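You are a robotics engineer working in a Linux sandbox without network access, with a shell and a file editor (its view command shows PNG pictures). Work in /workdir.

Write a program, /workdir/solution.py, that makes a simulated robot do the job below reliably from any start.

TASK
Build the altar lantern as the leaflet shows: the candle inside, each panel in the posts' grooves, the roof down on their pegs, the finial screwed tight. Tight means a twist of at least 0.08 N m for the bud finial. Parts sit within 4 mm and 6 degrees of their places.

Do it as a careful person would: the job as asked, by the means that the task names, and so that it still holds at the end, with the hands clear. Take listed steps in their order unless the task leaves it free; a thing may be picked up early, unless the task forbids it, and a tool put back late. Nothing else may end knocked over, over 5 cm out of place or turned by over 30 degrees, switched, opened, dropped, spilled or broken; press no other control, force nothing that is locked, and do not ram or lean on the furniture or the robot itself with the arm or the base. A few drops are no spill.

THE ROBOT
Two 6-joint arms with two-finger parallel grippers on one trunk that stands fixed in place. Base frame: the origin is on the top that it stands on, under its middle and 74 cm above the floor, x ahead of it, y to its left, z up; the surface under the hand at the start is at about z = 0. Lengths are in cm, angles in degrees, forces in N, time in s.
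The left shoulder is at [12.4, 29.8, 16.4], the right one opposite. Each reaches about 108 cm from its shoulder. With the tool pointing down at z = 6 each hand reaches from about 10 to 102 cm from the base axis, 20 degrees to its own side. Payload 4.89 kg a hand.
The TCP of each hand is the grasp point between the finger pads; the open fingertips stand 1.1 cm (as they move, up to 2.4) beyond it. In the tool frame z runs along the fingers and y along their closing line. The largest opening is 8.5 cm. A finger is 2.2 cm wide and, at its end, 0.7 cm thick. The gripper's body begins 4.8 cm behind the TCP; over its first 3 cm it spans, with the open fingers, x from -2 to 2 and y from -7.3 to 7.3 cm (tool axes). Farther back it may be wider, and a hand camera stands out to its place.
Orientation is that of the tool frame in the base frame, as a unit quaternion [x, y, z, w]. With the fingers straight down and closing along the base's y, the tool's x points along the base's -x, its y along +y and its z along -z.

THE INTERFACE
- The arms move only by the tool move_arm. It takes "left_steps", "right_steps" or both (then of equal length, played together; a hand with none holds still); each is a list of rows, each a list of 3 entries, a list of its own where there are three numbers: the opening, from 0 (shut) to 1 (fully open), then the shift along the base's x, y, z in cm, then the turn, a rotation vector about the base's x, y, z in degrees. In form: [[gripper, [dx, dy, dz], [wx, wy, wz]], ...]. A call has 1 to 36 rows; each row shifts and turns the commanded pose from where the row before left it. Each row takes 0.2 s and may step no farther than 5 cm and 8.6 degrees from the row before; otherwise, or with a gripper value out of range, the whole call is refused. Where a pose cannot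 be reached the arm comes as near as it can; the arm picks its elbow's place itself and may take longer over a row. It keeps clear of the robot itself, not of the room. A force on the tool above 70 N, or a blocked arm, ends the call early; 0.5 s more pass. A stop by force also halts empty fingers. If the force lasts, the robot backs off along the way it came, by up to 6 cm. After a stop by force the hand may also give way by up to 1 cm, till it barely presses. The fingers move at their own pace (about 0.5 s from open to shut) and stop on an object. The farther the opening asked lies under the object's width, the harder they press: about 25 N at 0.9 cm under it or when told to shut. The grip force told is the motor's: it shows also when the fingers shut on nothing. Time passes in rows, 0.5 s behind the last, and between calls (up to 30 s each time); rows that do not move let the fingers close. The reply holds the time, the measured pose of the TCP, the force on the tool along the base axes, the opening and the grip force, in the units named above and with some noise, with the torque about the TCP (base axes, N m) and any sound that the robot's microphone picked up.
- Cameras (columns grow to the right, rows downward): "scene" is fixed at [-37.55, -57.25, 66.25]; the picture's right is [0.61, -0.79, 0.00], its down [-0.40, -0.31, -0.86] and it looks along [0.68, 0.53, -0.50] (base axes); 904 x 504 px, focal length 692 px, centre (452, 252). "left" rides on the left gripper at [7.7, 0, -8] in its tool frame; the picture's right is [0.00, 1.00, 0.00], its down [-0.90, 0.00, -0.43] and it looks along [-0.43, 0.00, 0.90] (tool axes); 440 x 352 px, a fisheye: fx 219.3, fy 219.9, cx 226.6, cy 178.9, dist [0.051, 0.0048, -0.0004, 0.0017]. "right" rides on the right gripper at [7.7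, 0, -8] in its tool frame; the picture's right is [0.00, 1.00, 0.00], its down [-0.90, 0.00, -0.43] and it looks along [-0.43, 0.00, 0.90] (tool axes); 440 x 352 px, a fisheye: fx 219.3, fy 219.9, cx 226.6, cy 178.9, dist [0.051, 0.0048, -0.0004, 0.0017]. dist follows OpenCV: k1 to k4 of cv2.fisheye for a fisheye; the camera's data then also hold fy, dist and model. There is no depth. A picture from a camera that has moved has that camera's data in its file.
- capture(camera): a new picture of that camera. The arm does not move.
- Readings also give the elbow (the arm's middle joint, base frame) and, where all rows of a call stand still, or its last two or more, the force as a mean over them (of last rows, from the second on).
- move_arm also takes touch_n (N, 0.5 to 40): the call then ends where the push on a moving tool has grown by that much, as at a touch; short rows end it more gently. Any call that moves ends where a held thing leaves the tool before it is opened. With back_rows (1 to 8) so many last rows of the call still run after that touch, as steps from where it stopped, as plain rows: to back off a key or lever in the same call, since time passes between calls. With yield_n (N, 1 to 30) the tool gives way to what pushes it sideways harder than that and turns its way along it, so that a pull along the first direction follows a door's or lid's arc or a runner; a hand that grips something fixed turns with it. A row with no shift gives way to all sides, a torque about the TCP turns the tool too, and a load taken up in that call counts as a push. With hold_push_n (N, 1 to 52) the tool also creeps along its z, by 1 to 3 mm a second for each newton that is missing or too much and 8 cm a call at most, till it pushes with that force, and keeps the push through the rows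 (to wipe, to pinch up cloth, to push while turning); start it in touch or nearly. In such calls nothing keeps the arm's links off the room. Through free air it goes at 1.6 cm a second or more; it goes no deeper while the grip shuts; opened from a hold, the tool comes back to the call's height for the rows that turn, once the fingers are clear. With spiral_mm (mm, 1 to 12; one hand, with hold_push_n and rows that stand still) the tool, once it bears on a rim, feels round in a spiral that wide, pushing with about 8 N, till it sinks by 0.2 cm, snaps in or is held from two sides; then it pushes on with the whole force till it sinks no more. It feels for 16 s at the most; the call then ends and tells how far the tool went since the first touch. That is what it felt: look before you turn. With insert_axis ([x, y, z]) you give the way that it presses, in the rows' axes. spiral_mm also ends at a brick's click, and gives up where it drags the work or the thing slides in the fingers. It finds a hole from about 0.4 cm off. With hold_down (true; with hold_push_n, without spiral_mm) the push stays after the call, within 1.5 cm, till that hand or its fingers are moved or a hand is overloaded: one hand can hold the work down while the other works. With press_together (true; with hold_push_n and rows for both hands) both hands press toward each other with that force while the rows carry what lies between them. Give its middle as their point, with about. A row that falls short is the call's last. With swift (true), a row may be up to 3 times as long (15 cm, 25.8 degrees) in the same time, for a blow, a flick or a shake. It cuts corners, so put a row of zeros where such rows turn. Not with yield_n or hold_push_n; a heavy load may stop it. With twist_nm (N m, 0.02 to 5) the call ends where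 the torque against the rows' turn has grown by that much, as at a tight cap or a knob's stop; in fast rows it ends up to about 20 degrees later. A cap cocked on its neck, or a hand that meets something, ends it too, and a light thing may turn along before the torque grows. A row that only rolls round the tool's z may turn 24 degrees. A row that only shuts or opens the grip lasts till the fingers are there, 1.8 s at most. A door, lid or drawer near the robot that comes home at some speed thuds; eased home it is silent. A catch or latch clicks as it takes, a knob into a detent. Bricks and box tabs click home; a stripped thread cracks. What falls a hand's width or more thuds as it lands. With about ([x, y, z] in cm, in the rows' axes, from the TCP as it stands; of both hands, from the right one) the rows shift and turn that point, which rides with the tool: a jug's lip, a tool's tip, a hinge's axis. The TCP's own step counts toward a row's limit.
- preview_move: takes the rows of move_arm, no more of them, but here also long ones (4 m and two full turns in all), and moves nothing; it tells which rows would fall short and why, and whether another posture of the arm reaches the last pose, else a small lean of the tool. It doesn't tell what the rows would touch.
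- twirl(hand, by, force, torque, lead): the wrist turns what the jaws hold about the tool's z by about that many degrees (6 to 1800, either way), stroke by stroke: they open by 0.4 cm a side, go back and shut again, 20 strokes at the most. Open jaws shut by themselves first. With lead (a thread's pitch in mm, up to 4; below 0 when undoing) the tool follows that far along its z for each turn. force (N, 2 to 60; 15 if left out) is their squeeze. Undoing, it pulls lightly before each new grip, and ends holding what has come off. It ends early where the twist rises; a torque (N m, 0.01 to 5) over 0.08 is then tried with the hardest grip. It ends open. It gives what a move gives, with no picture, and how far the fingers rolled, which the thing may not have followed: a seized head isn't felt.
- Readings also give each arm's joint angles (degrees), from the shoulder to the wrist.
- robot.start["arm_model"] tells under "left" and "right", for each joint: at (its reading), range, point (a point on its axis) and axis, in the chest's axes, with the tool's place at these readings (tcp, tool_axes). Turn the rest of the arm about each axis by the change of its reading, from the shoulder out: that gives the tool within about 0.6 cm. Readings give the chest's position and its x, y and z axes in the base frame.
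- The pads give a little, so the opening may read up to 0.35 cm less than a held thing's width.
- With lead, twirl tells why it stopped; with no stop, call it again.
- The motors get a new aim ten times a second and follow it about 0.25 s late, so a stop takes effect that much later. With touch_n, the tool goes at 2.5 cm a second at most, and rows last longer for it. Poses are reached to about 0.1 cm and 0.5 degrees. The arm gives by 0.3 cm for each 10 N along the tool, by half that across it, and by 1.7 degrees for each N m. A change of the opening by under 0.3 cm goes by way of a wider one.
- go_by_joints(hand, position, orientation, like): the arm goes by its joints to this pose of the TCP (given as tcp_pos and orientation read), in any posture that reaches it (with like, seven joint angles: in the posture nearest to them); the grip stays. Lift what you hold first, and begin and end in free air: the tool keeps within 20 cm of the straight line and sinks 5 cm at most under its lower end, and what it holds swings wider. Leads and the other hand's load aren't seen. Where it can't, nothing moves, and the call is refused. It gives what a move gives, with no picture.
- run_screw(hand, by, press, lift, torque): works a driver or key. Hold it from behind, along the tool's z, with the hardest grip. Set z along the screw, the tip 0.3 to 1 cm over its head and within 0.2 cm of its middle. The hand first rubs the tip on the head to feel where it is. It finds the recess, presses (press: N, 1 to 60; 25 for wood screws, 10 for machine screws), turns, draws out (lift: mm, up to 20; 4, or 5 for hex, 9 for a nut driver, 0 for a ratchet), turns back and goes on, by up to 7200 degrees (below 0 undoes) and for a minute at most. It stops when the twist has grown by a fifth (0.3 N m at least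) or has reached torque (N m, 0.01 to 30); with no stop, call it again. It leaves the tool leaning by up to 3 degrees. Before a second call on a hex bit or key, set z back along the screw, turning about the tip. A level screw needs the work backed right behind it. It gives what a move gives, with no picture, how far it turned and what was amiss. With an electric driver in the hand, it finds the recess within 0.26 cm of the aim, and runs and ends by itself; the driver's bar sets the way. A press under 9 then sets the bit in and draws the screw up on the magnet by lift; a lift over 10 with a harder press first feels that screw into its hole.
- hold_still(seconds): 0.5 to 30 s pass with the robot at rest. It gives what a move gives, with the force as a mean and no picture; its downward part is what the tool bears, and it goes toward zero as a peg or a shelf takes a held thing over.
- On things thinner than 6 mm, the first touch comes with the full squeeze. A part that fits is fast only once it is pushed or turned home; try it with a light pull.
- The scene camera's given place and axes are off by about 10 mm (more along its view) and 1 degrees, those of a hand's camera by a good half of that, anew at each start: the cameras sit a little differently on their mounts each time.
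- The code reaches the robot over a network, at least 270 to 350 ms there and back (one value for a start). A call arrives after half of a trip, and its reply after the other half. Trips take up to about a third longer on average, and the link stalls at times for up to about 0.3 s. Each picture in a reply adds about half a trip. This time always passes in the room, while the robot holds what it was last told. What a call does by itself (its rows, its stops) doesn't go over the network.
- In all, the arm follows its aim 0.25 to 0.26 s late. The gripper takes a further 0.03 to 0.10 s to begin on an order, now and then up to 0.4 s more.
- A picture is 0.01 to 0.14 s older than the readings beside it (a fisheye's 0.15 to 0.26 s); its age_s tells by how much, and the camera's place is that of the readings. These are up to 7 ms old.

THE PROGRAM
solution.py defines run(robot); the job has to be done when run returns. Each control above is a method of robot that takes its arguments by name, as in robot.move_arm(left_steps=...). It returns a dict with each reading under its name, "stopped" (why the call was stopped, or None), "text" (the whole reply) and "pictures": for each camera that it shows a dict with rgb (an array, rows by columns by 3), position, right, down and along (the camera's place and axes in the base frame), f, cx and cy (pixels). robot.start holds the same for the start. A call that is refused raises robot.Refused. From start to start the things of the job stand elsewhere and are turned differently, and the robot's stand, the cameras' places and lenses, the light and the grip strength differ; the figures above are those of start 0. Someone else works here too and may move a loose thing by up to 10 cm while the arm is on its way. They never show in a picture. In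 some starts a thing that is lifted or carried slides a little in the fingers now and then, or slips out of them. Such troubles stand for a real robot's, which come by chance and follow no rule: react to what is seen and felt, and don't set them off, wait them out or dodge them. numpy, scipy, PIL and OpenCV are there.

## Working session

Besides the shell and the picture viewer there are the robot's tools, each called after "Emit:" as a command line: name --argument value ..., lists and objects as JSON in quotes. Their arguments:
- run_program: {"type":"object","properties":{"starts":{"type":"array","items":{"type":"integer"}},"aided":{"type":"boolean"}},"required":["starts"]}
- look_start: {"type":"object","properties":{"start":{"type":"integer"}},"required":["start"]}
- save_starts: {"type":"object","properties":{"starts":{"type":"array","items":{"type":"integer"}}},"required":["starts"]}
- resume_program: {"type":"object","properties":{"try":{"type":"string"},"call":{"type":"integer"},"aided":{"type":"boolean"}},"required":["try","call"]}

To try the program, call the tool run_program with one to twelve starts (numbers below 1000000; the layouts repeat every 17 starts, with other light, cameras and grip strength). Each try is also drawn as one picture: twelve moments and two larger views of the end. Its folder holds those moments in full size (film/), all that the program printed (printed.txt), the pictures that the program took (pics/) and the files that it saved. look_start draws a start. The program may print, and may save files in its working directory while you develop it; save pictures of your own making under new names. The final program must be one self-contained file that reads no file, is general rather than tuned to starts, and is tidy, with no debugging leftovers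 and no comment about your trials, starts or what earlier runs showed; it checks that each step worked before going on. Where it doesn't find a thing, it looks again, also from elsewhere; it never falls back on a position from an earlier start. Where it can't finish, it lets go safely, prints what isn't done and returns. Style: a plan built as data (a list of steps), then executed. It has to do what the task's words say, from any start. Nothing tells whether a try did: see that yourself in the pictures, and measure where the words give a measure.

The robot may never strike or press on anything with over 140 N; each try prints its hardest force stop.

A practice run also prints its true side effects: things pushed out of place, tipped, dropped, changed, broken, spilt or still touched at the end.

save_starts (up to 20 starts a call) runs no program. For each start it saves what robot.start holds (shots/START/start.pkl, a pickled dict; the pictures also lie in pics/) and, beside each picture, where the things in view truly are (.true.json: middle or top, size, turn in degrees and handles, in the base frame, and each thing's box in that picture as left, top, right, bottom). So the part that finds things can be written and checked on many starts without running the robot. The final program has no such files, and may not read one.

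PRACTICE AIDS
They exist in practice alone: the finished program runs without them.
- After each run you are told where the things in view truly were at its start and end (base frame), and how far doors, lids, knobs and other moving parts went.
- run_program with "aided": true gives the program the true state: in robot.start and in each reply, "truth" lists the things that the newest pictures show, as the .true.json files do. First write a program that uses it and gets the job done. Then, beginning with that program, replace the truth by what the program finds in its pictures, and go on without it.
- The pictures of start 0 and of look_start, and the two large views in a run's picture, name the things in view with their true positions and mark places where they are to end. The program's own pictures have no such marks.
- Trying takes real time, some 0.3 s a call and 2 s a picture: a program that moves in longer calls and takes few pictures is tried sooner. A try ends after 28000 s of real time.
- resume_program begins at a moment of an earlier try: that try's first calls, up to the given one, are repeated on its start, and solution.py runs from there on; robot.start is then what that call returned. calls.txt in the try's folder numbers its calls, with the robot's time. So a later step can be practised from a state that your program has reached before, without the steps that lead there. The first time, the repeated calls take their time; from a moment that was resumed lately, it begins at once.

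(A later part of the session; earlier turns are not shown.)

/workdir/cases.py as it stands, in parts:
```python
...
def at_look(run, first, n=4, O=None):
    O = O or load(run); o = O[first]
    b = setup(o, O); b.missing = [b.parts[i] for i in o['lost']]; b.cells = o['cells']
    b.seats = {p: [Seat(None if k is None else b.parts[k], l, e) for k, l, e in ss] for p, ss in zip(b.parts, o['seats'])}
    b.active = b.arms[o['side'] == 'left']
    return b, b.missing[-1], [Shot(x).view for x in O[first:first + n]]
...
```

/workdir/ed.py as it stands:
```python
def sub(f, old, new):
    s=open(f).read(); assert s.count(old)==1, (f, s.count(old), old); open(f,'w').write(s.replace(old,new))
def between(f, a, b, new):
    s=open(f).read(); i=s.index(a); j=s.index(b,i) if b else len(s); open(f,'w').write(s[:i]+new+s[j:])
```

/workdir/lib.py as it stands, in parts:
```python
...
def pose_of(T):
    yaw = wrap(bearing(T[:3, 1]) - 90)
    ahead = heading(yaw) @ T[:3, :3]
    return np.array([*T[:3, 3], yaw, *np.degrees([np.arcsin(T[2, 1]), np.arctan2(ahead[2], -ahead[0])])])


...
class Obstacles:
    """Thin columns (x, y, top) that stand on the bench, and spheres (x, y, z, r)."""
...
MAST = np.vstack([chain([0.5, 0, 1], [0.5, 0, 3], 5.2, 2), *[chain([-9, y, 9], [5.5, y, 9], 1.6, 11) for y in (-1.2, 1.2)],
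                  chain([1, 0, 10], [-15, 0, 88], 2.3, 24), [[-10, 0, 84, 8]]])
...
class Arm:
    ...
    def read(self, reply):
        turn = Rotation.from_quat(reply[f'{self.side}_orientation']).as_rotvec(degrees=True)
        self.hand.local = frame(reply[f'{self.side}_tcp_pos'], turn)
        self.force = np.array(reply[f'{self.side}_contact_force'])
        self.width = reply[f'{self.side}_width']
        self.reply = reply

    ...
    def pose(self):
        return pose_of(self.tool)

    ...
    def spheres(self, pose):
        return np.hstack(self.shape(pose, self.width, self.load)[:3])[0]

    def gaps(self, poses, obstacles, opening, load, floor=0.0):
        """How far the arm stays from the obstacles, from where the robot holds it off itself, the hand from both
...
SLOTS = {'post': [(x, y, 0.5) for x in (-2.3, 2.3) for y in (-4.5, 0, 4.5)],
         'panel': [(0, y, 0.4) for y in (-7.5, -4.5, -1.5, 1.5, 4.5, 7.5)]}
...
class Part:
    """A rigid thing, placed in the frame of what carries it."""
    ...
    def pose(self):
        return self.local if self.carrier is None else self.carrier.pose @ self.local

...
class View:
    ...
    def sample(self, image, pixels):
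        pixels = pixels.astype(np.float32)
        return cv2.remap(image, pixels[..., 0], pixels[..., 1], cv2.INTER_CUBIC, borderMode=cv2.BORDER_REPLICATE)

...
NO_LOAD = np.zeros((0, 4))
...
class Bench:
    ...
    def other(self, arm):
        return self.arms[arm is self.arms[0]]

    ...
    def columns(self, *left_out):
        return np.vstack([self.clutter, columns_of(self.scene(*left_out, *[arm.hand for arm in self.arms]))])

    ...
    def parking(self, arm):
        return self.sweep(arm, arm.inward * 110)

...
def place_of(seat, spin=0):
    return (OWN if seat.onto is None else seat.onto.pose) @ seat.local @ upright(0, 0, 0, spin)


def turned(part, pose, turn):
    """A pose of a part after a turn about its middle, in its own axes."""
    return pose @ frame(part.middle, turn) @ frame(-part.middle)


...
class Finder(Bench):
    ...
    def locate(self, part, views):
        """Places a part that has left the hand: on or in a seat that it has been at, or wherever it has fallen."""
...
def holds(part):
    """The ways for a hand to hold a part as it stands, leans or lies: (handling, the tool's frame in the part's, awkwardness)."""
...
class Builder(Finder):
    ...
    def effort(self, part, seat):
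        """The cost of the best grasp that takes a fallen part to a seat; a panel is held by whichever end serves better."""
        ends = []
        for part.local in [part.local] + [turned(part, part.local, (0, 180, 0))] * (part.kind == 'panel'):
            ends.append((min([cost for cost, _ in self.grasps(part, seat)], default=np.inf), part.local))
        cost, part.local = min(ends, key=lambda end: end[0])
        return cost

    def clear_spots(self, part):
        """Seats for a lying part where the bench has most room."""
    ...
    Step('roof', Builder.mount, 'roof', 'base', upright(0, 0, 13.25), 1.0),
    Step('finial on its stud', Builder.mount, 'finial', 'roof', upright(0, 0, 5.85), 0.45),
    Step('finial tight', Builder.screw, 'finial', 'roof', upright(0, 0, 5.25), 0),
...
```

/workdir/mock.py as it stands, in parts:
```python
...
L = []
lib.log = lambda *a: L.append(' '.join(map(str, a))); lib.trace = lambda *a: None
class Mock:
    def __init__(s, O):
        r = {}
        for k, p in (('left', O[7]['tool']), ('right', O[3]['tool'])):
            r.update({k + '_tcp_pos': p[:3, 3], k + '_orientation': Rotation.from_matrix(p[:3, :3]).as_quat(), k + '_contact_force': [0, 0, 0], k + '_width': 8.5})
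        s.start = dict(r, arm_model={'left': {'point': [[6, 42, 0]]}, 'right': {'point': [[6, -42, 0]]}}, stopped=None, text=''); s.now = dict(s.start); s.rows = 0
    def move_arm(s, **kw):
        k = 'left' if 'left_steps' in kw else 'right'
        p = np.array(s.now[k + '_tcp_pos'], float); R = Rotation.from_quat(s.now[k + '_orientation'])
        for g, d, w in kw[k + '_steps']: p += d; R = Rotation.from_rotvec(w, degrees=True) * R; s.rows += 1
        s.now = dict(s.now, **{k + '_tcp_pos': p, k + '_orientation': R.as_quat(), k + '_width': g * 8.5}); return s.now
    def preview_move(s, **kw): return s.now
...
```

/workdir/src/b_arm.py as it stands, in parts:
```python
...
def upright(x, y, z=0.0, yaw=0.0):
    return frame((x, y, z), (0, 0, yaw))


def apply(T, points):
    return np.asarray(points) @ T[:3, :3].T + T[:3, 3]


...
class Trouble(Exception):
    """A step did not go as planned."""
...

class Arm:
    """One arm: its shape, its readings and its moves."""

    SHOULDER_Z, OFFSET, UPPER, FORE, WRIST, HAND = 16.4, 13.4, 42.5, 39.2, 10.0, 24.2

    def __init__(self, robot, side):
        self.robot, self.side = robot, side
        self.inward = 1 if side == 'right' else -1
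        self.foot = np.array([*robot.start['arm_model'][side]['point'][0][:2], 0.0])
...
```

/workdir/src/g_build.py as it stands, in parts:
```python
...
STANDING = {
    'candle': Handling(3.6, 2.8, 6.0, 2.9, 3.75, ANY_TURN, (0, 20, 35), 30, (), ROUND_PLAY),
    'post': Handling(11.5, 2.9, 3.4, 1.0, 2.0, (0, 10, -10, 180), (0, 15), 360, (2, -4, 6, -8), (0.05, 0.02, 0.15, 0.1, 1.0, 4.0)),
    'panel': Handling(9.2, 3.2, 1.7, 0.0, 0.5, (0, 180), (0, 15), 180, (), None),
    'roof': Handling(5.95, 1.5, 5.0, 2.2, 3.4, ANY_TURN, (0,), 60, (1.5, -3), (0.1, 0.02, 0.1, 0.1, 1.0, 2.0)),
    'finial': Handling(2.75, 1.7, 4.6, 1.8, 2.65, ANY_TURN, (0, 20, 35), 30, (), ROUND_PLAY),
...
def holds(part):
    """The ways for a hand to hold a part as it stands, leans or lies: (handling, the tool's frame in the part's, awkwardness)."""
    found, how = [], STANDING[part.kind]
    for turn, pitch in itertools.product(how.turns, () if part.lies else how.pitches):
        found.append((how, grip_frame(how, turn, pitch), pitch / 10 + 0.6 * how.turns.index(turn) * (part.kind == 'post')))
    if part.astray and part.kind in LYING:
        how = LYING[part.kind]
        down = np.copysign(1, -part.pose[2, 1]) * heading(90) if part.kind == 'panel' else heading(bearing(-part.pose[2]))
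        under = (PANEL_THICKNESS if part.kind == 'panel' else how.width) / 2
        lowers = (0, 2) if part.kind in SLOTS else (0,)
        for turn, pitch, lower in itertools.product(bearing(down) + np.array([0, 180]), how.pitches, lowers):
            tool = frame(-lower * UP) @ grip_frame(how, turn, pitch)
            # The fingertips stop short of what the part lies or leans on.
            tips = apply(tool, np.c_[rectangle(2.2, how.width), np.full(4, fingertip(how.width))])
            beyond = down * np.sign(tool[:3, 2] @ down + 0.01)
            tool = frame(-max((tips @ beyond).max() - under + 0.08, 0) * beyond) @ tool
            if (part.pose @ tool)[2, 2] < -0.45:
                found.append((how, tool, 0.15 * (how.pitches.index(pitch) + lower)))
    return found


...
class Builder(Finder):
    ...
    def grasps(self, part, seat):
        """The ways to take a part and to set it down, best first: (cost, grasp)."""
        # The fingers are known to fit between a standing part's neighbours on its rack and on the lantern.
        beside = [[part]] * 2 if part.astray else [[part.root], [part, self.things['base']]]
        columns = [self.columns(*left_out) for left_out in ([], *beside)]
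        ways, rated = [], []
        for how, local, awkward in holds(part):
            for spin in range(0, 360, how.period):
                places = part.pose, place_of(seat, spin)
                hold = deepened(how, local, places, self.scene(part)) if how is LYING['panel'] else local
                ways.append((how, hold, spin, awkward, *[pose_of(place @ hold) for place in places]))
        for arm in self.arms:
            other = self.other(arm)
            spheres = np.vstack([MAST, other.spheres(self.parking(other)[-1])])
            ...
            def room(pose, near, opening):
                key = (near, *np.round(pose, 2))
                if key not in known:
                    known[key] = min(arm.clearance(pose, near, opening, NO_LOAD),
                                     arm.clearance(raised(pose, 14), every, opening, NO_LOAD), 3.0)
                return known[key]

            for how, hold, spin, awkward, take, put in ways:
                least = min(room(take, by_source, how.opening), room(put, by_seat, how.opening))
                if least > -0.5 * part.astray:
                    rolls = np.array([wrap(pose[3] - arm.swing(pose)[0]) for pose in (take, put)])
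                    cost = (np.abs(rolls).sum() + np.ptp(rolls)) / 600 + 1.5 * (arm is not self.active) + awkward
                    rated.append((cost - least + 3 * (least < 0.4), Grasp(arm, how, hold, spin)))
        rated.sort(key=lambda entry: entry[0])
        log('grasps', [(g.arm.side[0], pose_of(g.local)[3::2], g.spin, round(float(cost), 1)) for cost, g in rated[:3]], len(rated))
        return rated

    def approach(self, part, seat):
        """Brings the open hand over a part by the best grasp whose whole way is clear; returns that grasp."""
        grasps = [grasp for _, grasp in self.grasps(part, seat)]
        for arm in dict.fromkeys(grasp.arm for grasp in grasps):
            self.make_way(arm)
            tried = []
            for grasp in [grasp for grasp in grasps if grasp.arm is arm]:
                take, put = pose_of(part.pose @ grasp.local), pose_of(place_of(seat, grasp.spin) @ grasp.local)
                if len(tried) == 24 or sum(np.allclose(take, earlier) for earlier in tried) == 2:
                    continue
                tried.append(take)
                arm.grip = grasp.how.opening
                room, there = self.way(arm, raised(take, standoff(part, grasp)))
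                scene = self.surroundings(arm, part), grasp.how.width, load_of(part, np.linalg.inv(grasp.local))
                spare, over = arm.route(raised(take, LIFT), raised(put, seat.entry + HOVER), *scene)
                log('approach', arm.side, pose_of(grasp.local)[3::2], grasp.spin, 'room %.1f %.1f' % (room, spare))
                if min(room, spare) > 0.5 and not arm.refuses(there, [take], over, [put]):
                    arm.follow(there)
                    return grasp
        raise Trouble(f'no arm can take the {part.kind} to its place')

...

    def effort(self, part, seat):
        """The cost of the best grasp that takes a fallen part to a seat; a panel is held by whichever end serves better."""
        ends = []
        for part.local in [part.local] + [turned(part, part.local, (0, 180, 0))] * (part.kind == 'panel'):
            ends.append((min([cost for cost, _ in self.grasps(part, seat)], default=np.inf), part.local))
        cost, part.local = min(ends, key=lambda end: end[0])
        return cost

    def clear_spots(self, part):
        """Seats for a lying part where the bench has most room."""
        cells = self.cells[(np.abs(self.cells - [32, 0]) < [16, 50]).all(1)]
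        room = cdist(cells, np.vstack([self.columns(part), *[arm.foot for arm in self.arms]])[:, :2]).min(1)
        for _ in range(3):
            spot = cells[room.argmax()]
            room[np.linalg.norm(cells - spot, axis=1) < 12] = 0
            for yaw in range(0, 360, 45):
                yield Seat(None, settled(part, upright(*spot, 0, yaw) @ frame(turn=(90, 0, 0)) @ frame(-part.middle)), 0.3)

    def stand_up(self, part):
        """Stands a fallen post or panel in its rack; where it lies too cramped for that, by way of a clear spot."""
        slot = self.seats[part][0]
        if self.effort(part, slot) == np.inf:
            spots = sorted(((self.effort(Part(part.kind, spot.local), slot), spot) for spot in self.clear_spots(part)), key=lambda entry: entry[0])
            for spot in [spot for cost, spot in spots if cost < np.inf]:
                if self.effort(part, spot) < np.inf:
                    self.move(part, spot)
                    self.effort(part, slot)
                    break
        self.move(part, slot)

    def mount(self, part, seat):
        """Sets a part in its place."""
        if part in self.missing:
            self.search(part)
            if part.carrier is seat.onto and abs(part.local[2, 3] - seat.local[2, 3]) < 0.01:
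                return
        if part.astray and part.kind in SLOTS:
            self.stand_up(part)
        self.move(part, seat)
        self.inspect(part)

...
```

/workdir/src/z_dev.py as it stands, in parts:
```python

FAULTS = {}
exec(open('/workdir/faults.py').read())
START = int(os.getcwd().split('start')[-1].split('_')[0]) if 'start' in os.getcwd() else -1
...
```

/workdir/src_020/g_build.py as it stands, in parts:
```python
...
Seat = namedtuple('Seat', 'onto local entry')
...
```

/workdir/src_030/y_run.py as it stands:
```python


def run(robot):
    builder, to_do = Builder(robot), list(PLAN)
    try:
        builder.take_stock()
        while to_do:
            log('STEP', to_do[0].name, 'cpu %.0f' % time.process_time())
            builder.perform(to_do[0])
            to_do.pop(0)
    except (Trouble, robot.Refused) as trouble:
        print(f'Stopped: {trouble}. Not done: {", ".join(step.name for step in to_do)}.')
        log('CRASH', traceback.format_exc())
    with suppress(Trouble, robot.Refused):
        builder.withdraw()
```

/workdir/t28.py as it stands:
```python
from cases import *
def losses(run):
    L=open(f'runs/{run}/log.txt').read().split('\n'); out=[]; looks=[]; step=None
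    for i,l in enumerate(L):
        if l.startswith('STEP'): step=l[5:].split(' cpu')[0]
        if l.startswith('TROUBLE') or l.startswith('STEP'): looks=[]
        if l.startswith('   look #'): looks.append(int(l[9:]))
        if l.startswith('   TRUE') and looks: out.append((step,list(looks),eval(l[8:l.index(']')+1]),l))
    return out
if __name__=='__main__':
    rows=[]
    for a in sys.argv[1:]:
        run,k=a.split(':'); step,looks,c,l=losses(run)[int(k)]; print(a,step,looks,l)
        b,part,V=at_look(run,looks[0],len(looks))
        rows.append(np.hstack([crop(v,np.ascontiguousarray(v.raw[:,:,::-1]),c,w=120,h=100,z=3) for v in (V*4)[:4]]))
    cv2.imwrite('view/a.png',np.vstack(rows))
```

```bash
cd /workdir; awk '/^STEP panel 2/{p=1} p' runs/033_start802/log.txt | grep -vE "^grasps \[\]|look #|^   \[" | cut -c1-220 | awk '/^approach/{p++} p>=2' | head -40
```

```text
approach right [90. 75.] 180 room 2.5 2.5
   preview every row is in reach
sight panel 1.00 55 [-0.05  0.01  0.04  0.    0.12 -0.03]
held panel [0.91 0.83 0.86] foot [ 0.13  0.07 -0.03] turn [0.07 0.14 0.52]
travel right [ 17.69   0.28   5.65 -44.51   0.2  -14.86] room 2.5
held panel [0.97 0.9  0.9 ] foot [ 0.11  0.08 -0.05] turn [0.28 0.43 0.69]
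PROBE panel [0. 0. 0.]
ENTRY True foot mm [0.55 0.11 1.41]
HOME True foot mm [0.55 0.11 1.41]
TROUBLE no arm can take the panel to its place
grasps [('r', array([-90.,  30.]), 0, 4.4)] 1
grasps [('r', array([-90.,  30.]), 0, 4.4)] 1
grasps [('r', array([-90.,  30.]), 0, 4.4)] 1
grasps [('r', array([-90.,  30.]), 0, 4.4)] 1
grasps [('l', array([-90.,  30.]), 0, 5.6)] 1
grasps [('r', array([-90.,  30.]), 0, 4.4)] 1
grasps [('r', array([-90.,  30.]), 0, 4.3), ('l', array([-90.,  30.]), 0, 5.6)] 2
grasps [('r', array([-90.,  30.]), 0, 4.5)] 1
grasps [('r', array([-90.,  30.]), 0, 4.3), ('l', array([-90.,  30.]), 0, 5.8)] 2
grasps [('r', array([-90.,  30.]), 0, 4.8), ('l', array([-90.,  30.]), 0, 5.6)] 2
grasps [('r', array([-90.,  30.]), 0, 4.4)] 1
grasps [('l', array([-90.,  30.]), 0, 5.6)] 1
grasps [('r', array([-90.,  30.]), 0, 4.5)] 1
grasps [('r', array([-90.,  30.]), 0, 4.3), ('l', array([-90.,  30.]), 0, 5.6)] 2
grasps [('r', array([-90.,  30.]), 0, 4.8), ('l', array([-90.,  30.]), 0, 5.6)] 2
grasps [('r', array([-90.,  30.]), 0, 4.3), ('l', array([-90.,  30.]), 0, 5.8)] 2
grasps [('r', array([-90.,  30.]), 0, 4.4)] 1
grasps [('r', array([-90.,  30.]), 0, 4.3), ('l', array([-90.,  30.]), 0, 5.8)] 2
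grasps [('l', array([-90.,  30.]), 0, 5.7)] 1
grasps [('r', array([-90.,  30.]), 0, 4.4)] 1
grasps [('l', array([-90.,  30.]), 0, 5.7)] 1
grasps [('r', array([-90.,  30.]), 0, 4.3), ('l', array([-90.,  30.]), 0, 5.8)] 2
grasps [('r', array([90., 60.]), 180, -1.8), ('r', array([-90., -60.]), 180, -1.6), ('r', array([90., 45.]), 180, -1.5)] 36
grasps [('r', array([90., 75.]), 180, -0.5), ('r', array([90., 90.]), 180, -0.3), ('r', array([-90., -75.]), 180, -0.2)] 34
grasps [('r', array([90., 60.]), 180, -1.8), ('r', array([-90., -60.]), 180, -1.6), ('r', array([90., 45.]), 180, -1.5)] 36
approach right [90. 60.] 180 room 2.4 2.5
   preview every row is in reach
sight panel 1.00 104 [-0.02  0.   -0.05 -0.    0.25 -0.  ]
sight finial 0.00 0 [ 0.  0.  0.  0.  0. -0.]
held panel [0.95 0.89 0.89] foot [ 0.11  0.04 -0.05] turn [-0.12  0.61  0.19]
```

```bash
cd /workdir; export OMP_NUM_THREADS=1; cat > t31.py <<'E'
from t28 import *
run='033_start802'; step,looks,c,l=losses(run)[1]; b,part,V=at_look(run,looks[0],len(looks)); b.locate(part,V)
slot=b.seats[part][0]
for spot in list(b.clear_spots(part))[:8]:
    for spin in (0,180):
        P=Part('panel',place_of(spot,spin)); del L[:]; print(P.pose[:3,3],spin,b.effort(P,slot),[x[:80] for x in L])
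arm=b.arms[0]; other=b.other(arm); sph=np.vstack([MAST,other.spheres(b.parking(other)[-1])]); by=Obstacles(b.columns(part),sph)
P=Part('panel',place_of(spot,0))
for how,local,aw in holds(P):
    print(pose_of(local).round(1), *[arm.gaps(pose_of(place_of(slot,s)@local),by,how.opening,NO_LOAD).round(1) for s in (0,180)])
E
python3 t31.py; cat runs/033_start802/log.txt | awk '/^STEP panel 2/{p=1} p' | grep -A8 "HOME True" | head -12 | cut -c1-200
```

```text
[ 18.   -37.     0.26] 0 inf ['grasps [] 0', 'grasps [] 0']
[ 18.   -37.     0.26] 180 inf ['grasps [] 0', 'grasps [] 0']
[ 14.46 -38.46   0.26] 0 inf ['grasps [] 0', 'grasps [] 0']
[ 14.46 -38.46   0.26] 180 inf ['grasps [] 0', 'grasps [] 0']
[ 13.   -42.     0.26] 0 inf ['grasps [] 0', 'grasps [] 0']
[ 13.   -42.     0.26] 180 inf ['grasps [] 0', 'grasps [] 0']
[ 14.46 -45.54   0.26] 0 inf ['grasps [] 0', 'grasps [] 0']
[ 14.46 -45.54   0.26] 180 inf ['grasps [] 0', 'grasps [] 0']
[ 18.   -47.     0.26] 0 inf ['grasps [] 0', 'grasps [] 0']
[ 18.   -47.     0.26] 180 inf ['grasps [] 0', 'grasps [] 0']
[ 21.54 -45.54   0.26] 0 inf ['grasps [] 0', 'grasps [] 0']
[ 21.54 -45.54   0.26] 180 inf ['grasps [] 0', 'grasps [] 0']
[ 23.   -42.     0.26] 0 inf ['grasps [] 0', 'grasps [] 0']
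[ 23.   -42.     0.26] 180 inf ['grasps [] 0', 'grasps [] 0']
[ 21.54 -38.46   0.26] 0 inf ['grasps [] 0', 'grasps [] 0']
[ 21.54 -38.46   0.26] 180 inf ['grasps [] 0', 'grasps [] 0']
[  0.    1.9   8.  -90.    0.   45. ] [-0.6 22.  -0.9 28.1] [ 1.1 19.2 -2.4 20.5]
[  0.    1.9   6.  -90.    0.   45. ] [-0.6 22.  -1.3 28.1] [-0.6 19.1 -3.7 20.5]
[  0.   2.   8. -90.   0.  60.] [-4.1 22.  -1.  17.9] [ 0.1 18.4 -3.7  8.3]
[  0.   2.   6. -90.   0.  60.] [-3.8 22.  -2.6 17.9] [-1.2 18.4 -3.8  8.3]
[  0.    1.7   8.  -90.    0.   30. ] [ 4.6 22.  -0.7 32.2] [ 3.  20.4 -0.6 29.6]
[  0.    1.7   6.  -90.    0.   30. ] [ 4.6 22.  -1.8 32.2] [ 1.1 20.3 -1.4 29.6]
[  0.    1.9   8.  -90.    0.   75. ] [-100. -100. -100. -100.] [-3.2 18.6 -3.1 -5.5]
[  0.    1.9   6.  -90.    0.   75. ] [-4.  20.4 -3.9 -7. ] [-3.1 18.7 -3.2 -5.5]
[  0.    1.7   8.  -90.    0.   90. ] [-100. -100. -100. -100.] [-100. -100. -100. -100.]
[  0.    1.7   6.  -90.    0.   90. ] [-100. -100. -100. -100.] [-100. -100. -100. -100.]
[  0.    1.9   8.  -90.    0.  105. ] [-100. -100. -100. -100.] [-3.9 18.4 -7.4 -5.5]
[  0.    1.9   6.  -90.    0.  105. ] [-100. -100. -100. -100.] [-3.9 18.5 -9.4 -5.5]
[  0.   2.   8.  90.   0. -60.] [-4.1 22.  -0.8 23.4] [ 0.1 18.4 -3.7  8.3]
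[  0.   2.   6.  90.   0. -60.] [-3.8 22.  -2.6 24.6] [-1.2 18.4 -3.8  8.3]
[  0.    1.9   8.   90.    0.  -45. ] [-0.6 22.  -0.2 28.3] [ 1.1 19.2 -2.4 20.5]
[  0.    1.9   6.   90.    0.  -45. ] [-0.6 22.  -1.3 28.3] [-0.6 19.1 -3.7 20.5]
[  0.    1.7   8.   90.    0.  -30. ] [ 4.6 22.   0.  32.2] [ 3.  20.4  0.4 29.6]
[  0.    1.7   6.   90.    0.  -30. ] [ 4.6 22.  -0.4 32.2] [ 1.1 20.3 -1.  29.6]
[  0.    1.9   8.   90.    0.  -75. ] [-100. -100. -100. -100.] [-3.2 18.6 -3.1 -5.5]
[  0.    1.9   6.   90.    0.  -75. ] [-4.  20.4 -3.9 -7. ] [-3.1 18.7 -3.2 -5.5]
[  0.    1.7   8.   90.    0.  -90. ] [-100. -100. -100. -100.] [-100. -100. -100. -100.]
[  0.    1.7   6.   90.    0.  -90. ] [-100. -100. -100. -100.] [-100. -100. -100. -100.]
HOME True foot mm [0.55 0.11 1.41]
   [872] r 2r  pose=[ 17.69   0.23   2.3  -44.71   0.46 -14.59] miss=[-0.34 -0.09 -0.1 ] F=[-0.7  0.7 -0.5] w=7.2 g=0.0  
   [874] r 6r  pose=[ 17.72   0.23   6.25 -44.71   0.46 -14.59] miss=[-0.04 -0.09 -0.6 ] F=[ 0.4  0.4 -0.3] w=7.2 g=0.1  
grasps [] 0
grasps [] 0
grasps [] 0
TROUBLE no arm can take the panel to its place
grasps [] 0
grasps [] 0
--
HOME True foot mm [-0.19 -0.65  1.11]
   [939] r 2r  pose=[ 19.05  -1.18   2.24 -44.88  -0.08 -29.93] miss=[-0.76 -0.36  0.  ] F=[-0.4 -0.4  0.2] w=7.19 g=0.0  
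```

```bash
cd /workdir; export OMP_NUM_THREADS=1; python3 - <<'E'
from ed import *
G='src/g_build.py'
between(G,"    def effort(","    def mount(",'''    def effort(self, part, seat):
        """The cost of the best grasp that takes a part to a seat; a panel's foot is from now on the end that serves better."""
        ends = []
        for part.local in [part.local] + [turned(part, part.local, (0, 180, 0))] * (part.kind == 'panel'):
            ends.append((min([cost for cost, _ in self.grasps(part, seat)], default=np.inf), part.local))
        cost, part.local = min(ends, key=lambda end: end[0])
        return cost

    def clear_spots(self, part):
        """Seats for a part where the bench has most room."""
        cells = self.cells[(np.abs(self.cells - [32, 0]) < [16, 50]).all(1)]
        room = cdist(cells, np.vstack([self.columns(part), *[arm.foot for arm in self.arms]])[:, :2]).min(1)
        for _ in range(3):
            spot = cells[room.argmax()]
            room[np.linalg.norm(cells - spot, axis=1) < 12] = 0
            yield from (Seat(None, upright(*spot, 0, yaw), 0.3) for yaw in range(0, 180, 45))

    def stand_up(self, part):
        """Stands a post or panel that is astray in its rack; where that is too cramped, first on a clear spot."""
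        slot = self.seats[part][0]
        with suppress(Cramped):
            self.effort(part, slot)
            return self.move(part, slot)
        for spot in sorted(self.clear_spots(part), key=lambda spot: self.effort(part, spot))[:4]:
            with suppress(Cramped):
                self.effort(part, spot)
                self.move(part, spot)
                break
        self.move(part, slot)

''')
sub(G,"raise Trouble(f'no arm can take the","raise Cramped(f'no arm can take the")
sub('src/b_arm.py',"class Arm:",'''class Cramped(Trouble):
    """There is no room to take a part to a place."""


class Arm:''')
E
./build.sh src/y_run.py src/z_dev.py; cat > t21.py <<'E'
from t28 import *
import multiprocessing as mp
def one(a):
    run,(step,looks,c,l)=a
    b,part,V=at_look(run,looks[0],len(looks)); del L[:]; b.locate(part,V); p=apply(part.pose,part.middle)
    out=f"{run[-3:]} {step} {l[8:].split('off')[0]} off {np.linalg.norm(p-c):.2f} {'MISSING' if part in b.missing else ''}"
    if part in b.missing or not part.astray: return out
    def move(part,seat):
        nonlocal out
        g=b.approach(part,seat); out+=f"\n    move {g.arm.side} {pose_of(g.local).round(1)[[1,2,3,5]]} {pose_of(part.pose@g.local).round(0)} -> {pose_of(place_of(seat,g.spin)@g.local).round(0)} {[l for l in L if l.startswith('grasps')][-1][-12:]} {L[-2][-14:]}"; part.carrier,part.local=seat.onto,seat.local@upright(0,0,0,g.spin)
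    b.move=move; t=time.time()
    try: b.stand_up(part)
    except Trouble as e: out+=f'\n    FAIL {e}'
    return out+' %.0fs'%(time.time()-t)
if __name__=='__main__':
    jobs=[]
    for a in sys.argv[1:]:
        if ':' in a: r,k=a.split(':'); jobs.append((r,losses(r)[int(k)]))
        else: jobs+=[(r.split('/')[-1],x) for r in sorted(glob.glob(f'runs/{a}*')) for x in losses(r.split('/')[-1])]
    with mp.Pool(2) as P:
        for r in P.imap(one,jobs): print(r,flush=True)
E
sed -i 's/^class Mock:/class Mock:\n    Refused = KeyError/' mock.py; python3 t21.py 033
```

```text
800 panel 1 [27.9, 10.9, 6.1] tilt 10  off 0.06 
    move left [  1.4   7.5 -90.   45. ] [ 27.  10.   9.  77. -10.  45.] -> [28.  9.  8. 78.  0. 45.] 0, -1.8)] 63 0 room 2.5 2.5 4s
800 panel 1 [28.5, 10.2, 5.4] tilt 0  off 0.03 
    move left [-1.4  7.5 90.  45. ] [28.  9.  8. 78. -0. 45.] -> [28.  9.  8. 78.  0. 45.] 0, -1.9)] 73 0 room 2.5 2.5 4s
800 panel 2 [29.2, 13.2, 5.4] tilt 0  off 0.03 
800 panel 3 [28.6, 11.2, 2.5] tilt 90  off 0.10 
    move left [  1.9   8.  -90.   45. ] [  28.    8.    4. -102.    0.  -45.] -> [29. 14.  8. 78.  0. 45.] 180, 0.8)] 8 0 room 2.5 2.5 5s
800 panel 4 [30.7, 21.0, 7.0] tilt 18  off 0.06 
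    move left [  1.9   8.  -90.   45. ] [31. 20. 10. 78. -0. 27.] -> [30. 17.  8. 78.  0. 45.] 0, -0.0)] 72 0 room 2.5 2.5 4s
800 panel 4 [31.2, 21.1, 7.1] tilt 15  off 0.45 
    move left [  1.4   5.5 -90.   45. ] [31. 20.  8. 79.  3. 24.] -> [30. 18.  6. 78.  0. 45.] 0, -0.2)] 55 0 room 2.5 2.5 4s
800 panel 4 [31.3, 21.1, 7.1] tilt 15  off 0.05 
    move left [ -1.9   5.9 -90.  -60. ] [  31.   20.    8. -102.    1.  -45.] -> [  30.   17.    6. -102.    0.  -60.]  0, 0.0)] 72 0 room 2.5 2.5 5s
800 panel 5 [38.5, 19.9, 1.4] tilt 97  off 0.05 
    move left [ -1.7   8.  -90.  -90. ] [ 38.  23.   3. -74. -11.  -6.] -> [  31.   20.    8. -101.    0.  -90.] , 0, 5.0)] 1 0 room 2.5 2.5 4s
800 panel 5 [39.0, 20.1, 1.4] tilt 95  off 0.08 
    move right [  1.7   8.   90.  -90. ] [ 39.  23.   3. -76. -14.  -5.] -> [ 17.  -1.   8.  90.   0. -90.] , 0, 6.3)] 1 0 room 2.5 2.5
    move right [-1.4  7.4 90.  30. ] [17. -4.  7. 90.  0. 30.] -> [31. 21.  8. 79.  0. 30.] 0, -1.3)] 87 0 room 2.5 2.5 38s
800 panel 5 [39.2, 20.0, 1.4] tilt 95  off 0.18 
    move left [ -1.7   8.  -90.  -90. ] [ 39.  23.   3. -82. -12.  -5.] -> [  31.   20.    8. -101.    0.  -90.] , 0, 5.0)] 1 0 room 2.5 2.5 4s
800 panel 5 [39.7, 20.0, 1.4] tilt 90  off 0.07 
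    FAIL no arm can take the panel to its place 45s
801 panel 1 [37.7, 13.5, 6.9] tilt 24  off 0.08 
    move right [  1.4   5.5 -90.   45. ] [38. 12.  8. 91. -0. 22.] -> [38. 11.  6. 91.  0. 45.] 0, -0.5)] 58 0 room 2.5 2.5 4s
801 panel 2 [37.7, 15.1, 5.4] tilt 2  off 0.19 
801 panel 3 [37.6, 18.0, 5.4] tilt 0  off 0.03 
801 panel 4 [37.6, 23.0, 7.0] tilt 17  off 0.03 
    move right [  1.9   8.  -90.   45. ] [38. 22. 10. 91. -1. 28.] -> [38. 19.  8. 92.  0. 45.] 0, -0.2)] 52 0 room 2.5 2.5 4s
801 panel 4 [37.6, 23.0, 7.0] tilt 17  off 0.02 
    move right [  1.9   8.  -90.   45. ] [38. 22. 10. 91. -1. 28.] -> [38. 19.  8. 92.  0. 45.] 0, -0.2)] 52 0 room 2.5 2.5 5s
801 panel 4 [36.9, 23.2, 7.1] tilt 14  off 0.04 
    move right [  1.5   5.6 -90.   45. ] [37. 22.  8. 91. -1. 31.] -> [38. 20.  6. 92.  0. 45.] 80, 0.3)] 60 0 room 2.5 2.5 4s
801 panel 5 [36.8, 24.2, 6.1] tilt 11  off 0.01 
    move right [  1.4   7.5 -90.   45. ] [ 36.  23.   9.  94. -12.  41.] -> [38. 23.  8. 93.  0. 45.] 0, -0.9)] 46 0 room 2.5 2.5 4s
801 panel 6 [37.2, 25.5, 6.4] tilt 21  off 0.04 
    move right [0.  9.2 0.  0. ] [37. 24. 10.  4. 21.  1.] -> [37. 27. 10.  4.  0.  0.] 0, -2.4)] 52 0 room 2.5 2.5 4s
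801 panel 6 [37.0, 27.1, 5.4] tilt 0  off 0.05 
802 panel 1 [35.0, 15.4, 5.9] tilt 9  off 0.07 
    move right [ 0.9  7.3 90.   0. ] [ 35.  15.   8. -66.   9.   2.] -> [ 36.  15.   8. -67.   0.   0.] 80, 1.2)] 20 0 room 2.5 2.5 5s
802 panel 2 [35.2, 14.0, 3.7] tilt 73  off 0.08 
    move right [ -1.   8. -90. -90.] [ 36.  11.   6. 112.  -1. -16.] -> [ 19. -42.   8.  -0.   0. -90.] , 0, 4.6)] 2 0 room 2.5 1.9
    move left [   0.     9.4 -180.    15. ] [ 18. -42.   9. -90.   0.  15.] -> [34. 18. 10. 21.  0. 15.]  0, 5.4)] 12 0 room 2.5 2.5 45s
803 panel 1 [39.4, 20.1, 7.2] tilt 0  off 0.01 
803 panel 2 [39.3, 23.5, 7.2] tilt 0  off 0.11 
803 panel 3 [39.1, 26.0, 5.4] tilt 3  off 0.17 
803 panel 4 [39.1, 23.9, 2.5] tilt 90  off 0.07 
    move left [  1.9   8.  -90.   45. ] [ 39.  21.   4. -90.   0. -45.] -> [39. 27.  8. 90.  0. 45.] 180, 0.4)] 8 0 room 2.5 2.5 4s
804 panel 1 [38.4, 14.2, 5.4] tilt 0  off 0.07 
804 panel 2 [38.3, 19.2, 7.1] tilt 16  off 0.11 
    move right [  1.9   8.  -90.   45. ] [38. 18. 11. 90. -1. 27.] -> [39. 15.  8. 91.  0. 45.] 80, 0.1)] 75 0 room 2.5 2.5 5s
804 panel 2 [38.3, 19.3, 7.1] tilt 15  off 0.20 
    move right [  1.9   8.  -90.   45. ] [38. 18. 11. 90. -1. 27.] -> [39. 15.  8. 91.  0. 45.] 80, 0.1)] 75 0 room 2.5 2.5 4s
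804 panel 2 [38.3, 19.3, 7.1] tilt 15  off 0.19 
    move right [  1.9   8.  -90.   45. ] [38. 18. 11. 90. -1. 28.] -> [39. 15.  8. 91.  0. 45.] 80, 0.1)] 75 0 room 2.5 2.5 4s
804 panel 2 [38.3, 19.3, 7.1] tilt 15  off 0.02 
    move right [  1.6   5.7 -90.   45. ] [38. 18.  8. 90. -0. 30.] -> [39. 16.  6. 91.  0. 45.] 80, 0.4)] 85 0 room 2.5 2.5 4s
805 panel 1 [31.7, 12.4, 7.2] tilt 0  off 0.07 
    move right [-1.4  7.4 90.  30. ] [32. 11. 10. 83. -0. 30.] -> [32. 10.  8. 83.  0. 30.] 0, -0.9)] 75 0 room 2.5 2.5 4s
805 panel 2 [32.2, 16.3, 6.4] tilt 18  off 0.13 
    move right [  1.4   7.5 -90.   45. ] [32. 16.  9. 84. -1. 27.] -> [32. 13.  8. 84.  0. 45.] 0, -0.3)] 52 0 room 2.5 2.5 4s
805 panel 3 [32.3, 17.7, 5.4] tilt 0  off 0.08 
```

```bash
cd /workdir; export OMP_NUM_THREADS=1; python3 - <<'E'
from ed import *
G='src/g_build.py'
between(G,"        # The fingers are known to fit between","        ways, rated","""        # The fingers are known to fit between a standing part's neighbours on its rack and on the lantern.
        columns = [self.columns(), self.columns(part if part.astray else part.root), self.columns(part, (seat.onto or part).root)]
""")
sub(G,"""                least = min(room(take, by_source, how.opening), room(put, by_seat, how.opening))
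""","""                near_seat = by_seat if how is STANDING[part.kind] else by_source
                least = min(room(take, by_source, how.opening), room(put, near_seat, how.opening))
""")
import random
random.seed(2)
F={}
for st in range(806,812):
    F[st]={f'panel {n}':[('carry',(random.choice([0,1,1,2,2,3]),round(random.uniform(-0.9,0.9),2)))] for n in range(1,7)}
    for s in random.sample(['candle','roof','finial on its stud',f'post {random.randint(1,6)}'],2): F[st][s]=[('carry',(random.choice([0,1,1,2]),round(random.uniform(-0.9,0.9),2)))]
open('faults.py','w').write('FAULTS = '+repr(F)+'\n')
E
./build.sh src/y_run.py src/z_dev.py; sed -n '/def grasps/,/return rated/p' src/g_build.py; python3 t21.py 033_start800:1 033_start805:0 033_start802:0 033_start800:0; python3 -c "
exec(open('faults.py').read())
for k,v in FAULTS.items(): print(k,{a:b for a,b in v.items() if not a.startswith('panel')})"
```

```text
    def grasps(self, part, seat):
        """The ways to take a part and to set it down, best first: (cost, grasp)."""
        # The fingers are known to fit between a standing part's neighbours on its rack and on the lantern.
        columns = [self.columns(), self.columns(part if part.astray else part.root), self.columns(part, (seat.onto or part).root)]
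        ways, rated = [], []
        for how, local, awkward in holds(part):
            for spin in range(0, 360, how.period):
                places = part.pose, place_of(seat, spin)
                hold = deepened(how, local, places, self.scene(part)) if how is LYING['panel'] else local
                ways.append((how, hold, spin, awkward, *[pose_of(place @ hold) for place in places]))
        for arm in self.arms:
            other = self.other(arm)
            spheres = np.vstack([MAST, other.spheres(self.parking(other)[-1])])
            every, by_source, by_seat = [Obstacles(each, spheres) for each in columns]
            known = {}

            def room(pose, near, opening):
                key = (near, *np.round(pose, 2))
                if key not in known:
                    known[key] = min(arm.clearance(pose, near, opening, NO_LOAD),
                                     arm.clearance(raised(pose, 14), every, opening, NO_LOAD), 3.0)
                return known[key]

            for how, hold, spin, awkward, take, put in ways:
                near_seat = by_seat if how is STANDING[part.kind] else by_source
                least = min(room(take, by_source, how.opening), room(put, near_seat, how.opening))
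                if least > -0.5 * part.astray:
                    rolls = np.array([wrap(pose[3] - arm.swing(pose)[0]) for pose in (take, put)])
                    cost = (np.abs(rolls).sum() + np.ptp(rolls)) / 600 + 1.5 * (arm is not self.active) + awkward
                    rated.append((cost - least + 3 * (least < 0.4), Grasp(arm, how, hold, spin)))
        rated.sort(key=lambda entry: entry[0])
        log('grasps', [(g.arm.side[0], pose_of(g.local)[3::2], g.spin, round(float(cost), 1)) for cost, g in rated[:3]], len(rated))
        return rated
800 panel 1 [28.5, 10.2, 5.4] tilt 0  off 0.03 
    move left [-1.4  7.5 90.  45. ] [28.  9.  8. 78. -0. 45.] -> [28.  9.  8. 78.  0. 45.] 0, -1.9)] 73 0 room 2.5 2.5 4s
805 panel 1 [31.7, 12.4, 7.2] tilt 0  off 0.07 
    move right [-1.4  7.4 90.  30. ] [32. 11. 10. 83. -0. 30.] -> [32. 10.  8. 83.  0. 30.] 0, -0.9)] 75 0 room 2.5 2.5 4s
802 panel 1 [35.0, 15.4, 5.9] tilt 9  off 0.07 
    move right [ 0.9  7.3 90.   0. ] [ 35.  15.   8. -66.   9.   2.] -> [ 36.  15.   8. -67.   0.   0.] 80, 1.2)] 20 0 room 2.5 2.5 5s
800 panel 1 [27.9, 10.9, 6.1] tilt 10  off 0.06 
    move left [  1.4   7.5 -90.   45. ] [ 27.  10.   9.  77. -10.  45.] -> [28.  9.  8. 78.  0. 45.] 0, -1.8)] 63 0 room 2.5 2.5 4s
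806 {'post 4': [('carry', (1, 0.08))], 'finial on its stud': [('carry', (2, 0.0))]}
807 {'roof': [('carry', (1, -0.65))], 'post 1': [('carry', (1, 0.9))]}
808 {'post 4': [('carry', (1, -0.02))], 'finial on its stud': [('carry', (2, 0.0))]}
809 {'roof': [('carry', (1, 0.49))], 'finial on its stud': [('carry', (2, -0.34))]}
810 {'candle': [('carry', (0, 0.73))], 'roof': [('carry', (1, 0.89))]}
811 {'post 1': [('carry', (0, -0.8))], 'finial on its stud': [('carry', (1, -0.59))]}
```

```bash
cd /workdir; export OMP_NUM_THREADS=1; python3 - <<'E'
from ed import *
G='src/g_build.py'
sub(G,"""    for turn, pitch in itertools.product(how.turns, () if part.lies else how.pitches):
""","""    stands = part.pose[2, 2] > 0.995 if part.kind in SLOTS else not part.lies
    for turn, pitch in itertools.product(how.turns, how.pitches if stands else ()):
""")
sub(G,"0.15 * (how.pitches.index(pitch) + lower)))","0.15 * (how.pitches.index(pitch) + lower) + 5 * stands))")
E
./build.sh src/y_run.py src/z_dev.py; python3 t21.py 033_start800:1 033_start805:0
```

```text
800 panel 1 [28.5, 10.2, 5.4] tilt 0  off 0.03 
    move left [0.  9.2 0.  0. ] [ 28.  10.  10. -12.   0.   0.] -> [ 29.  11.  10. -12.   0.   0.] 80, 0.1)] 73 0 room 2.5 2.5 4s
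805 panel 1 [31.7, 12.4, 7.2] tilt 0  off 0.07 
    move right [-1.4  7.4 90.  30. ] [32. 11. 10. 83. -0. 30.] -> [32. 10.  8. 83.  0. 30.]  0, 3.7)] 75 0 room 2.5 2.5 4s
```

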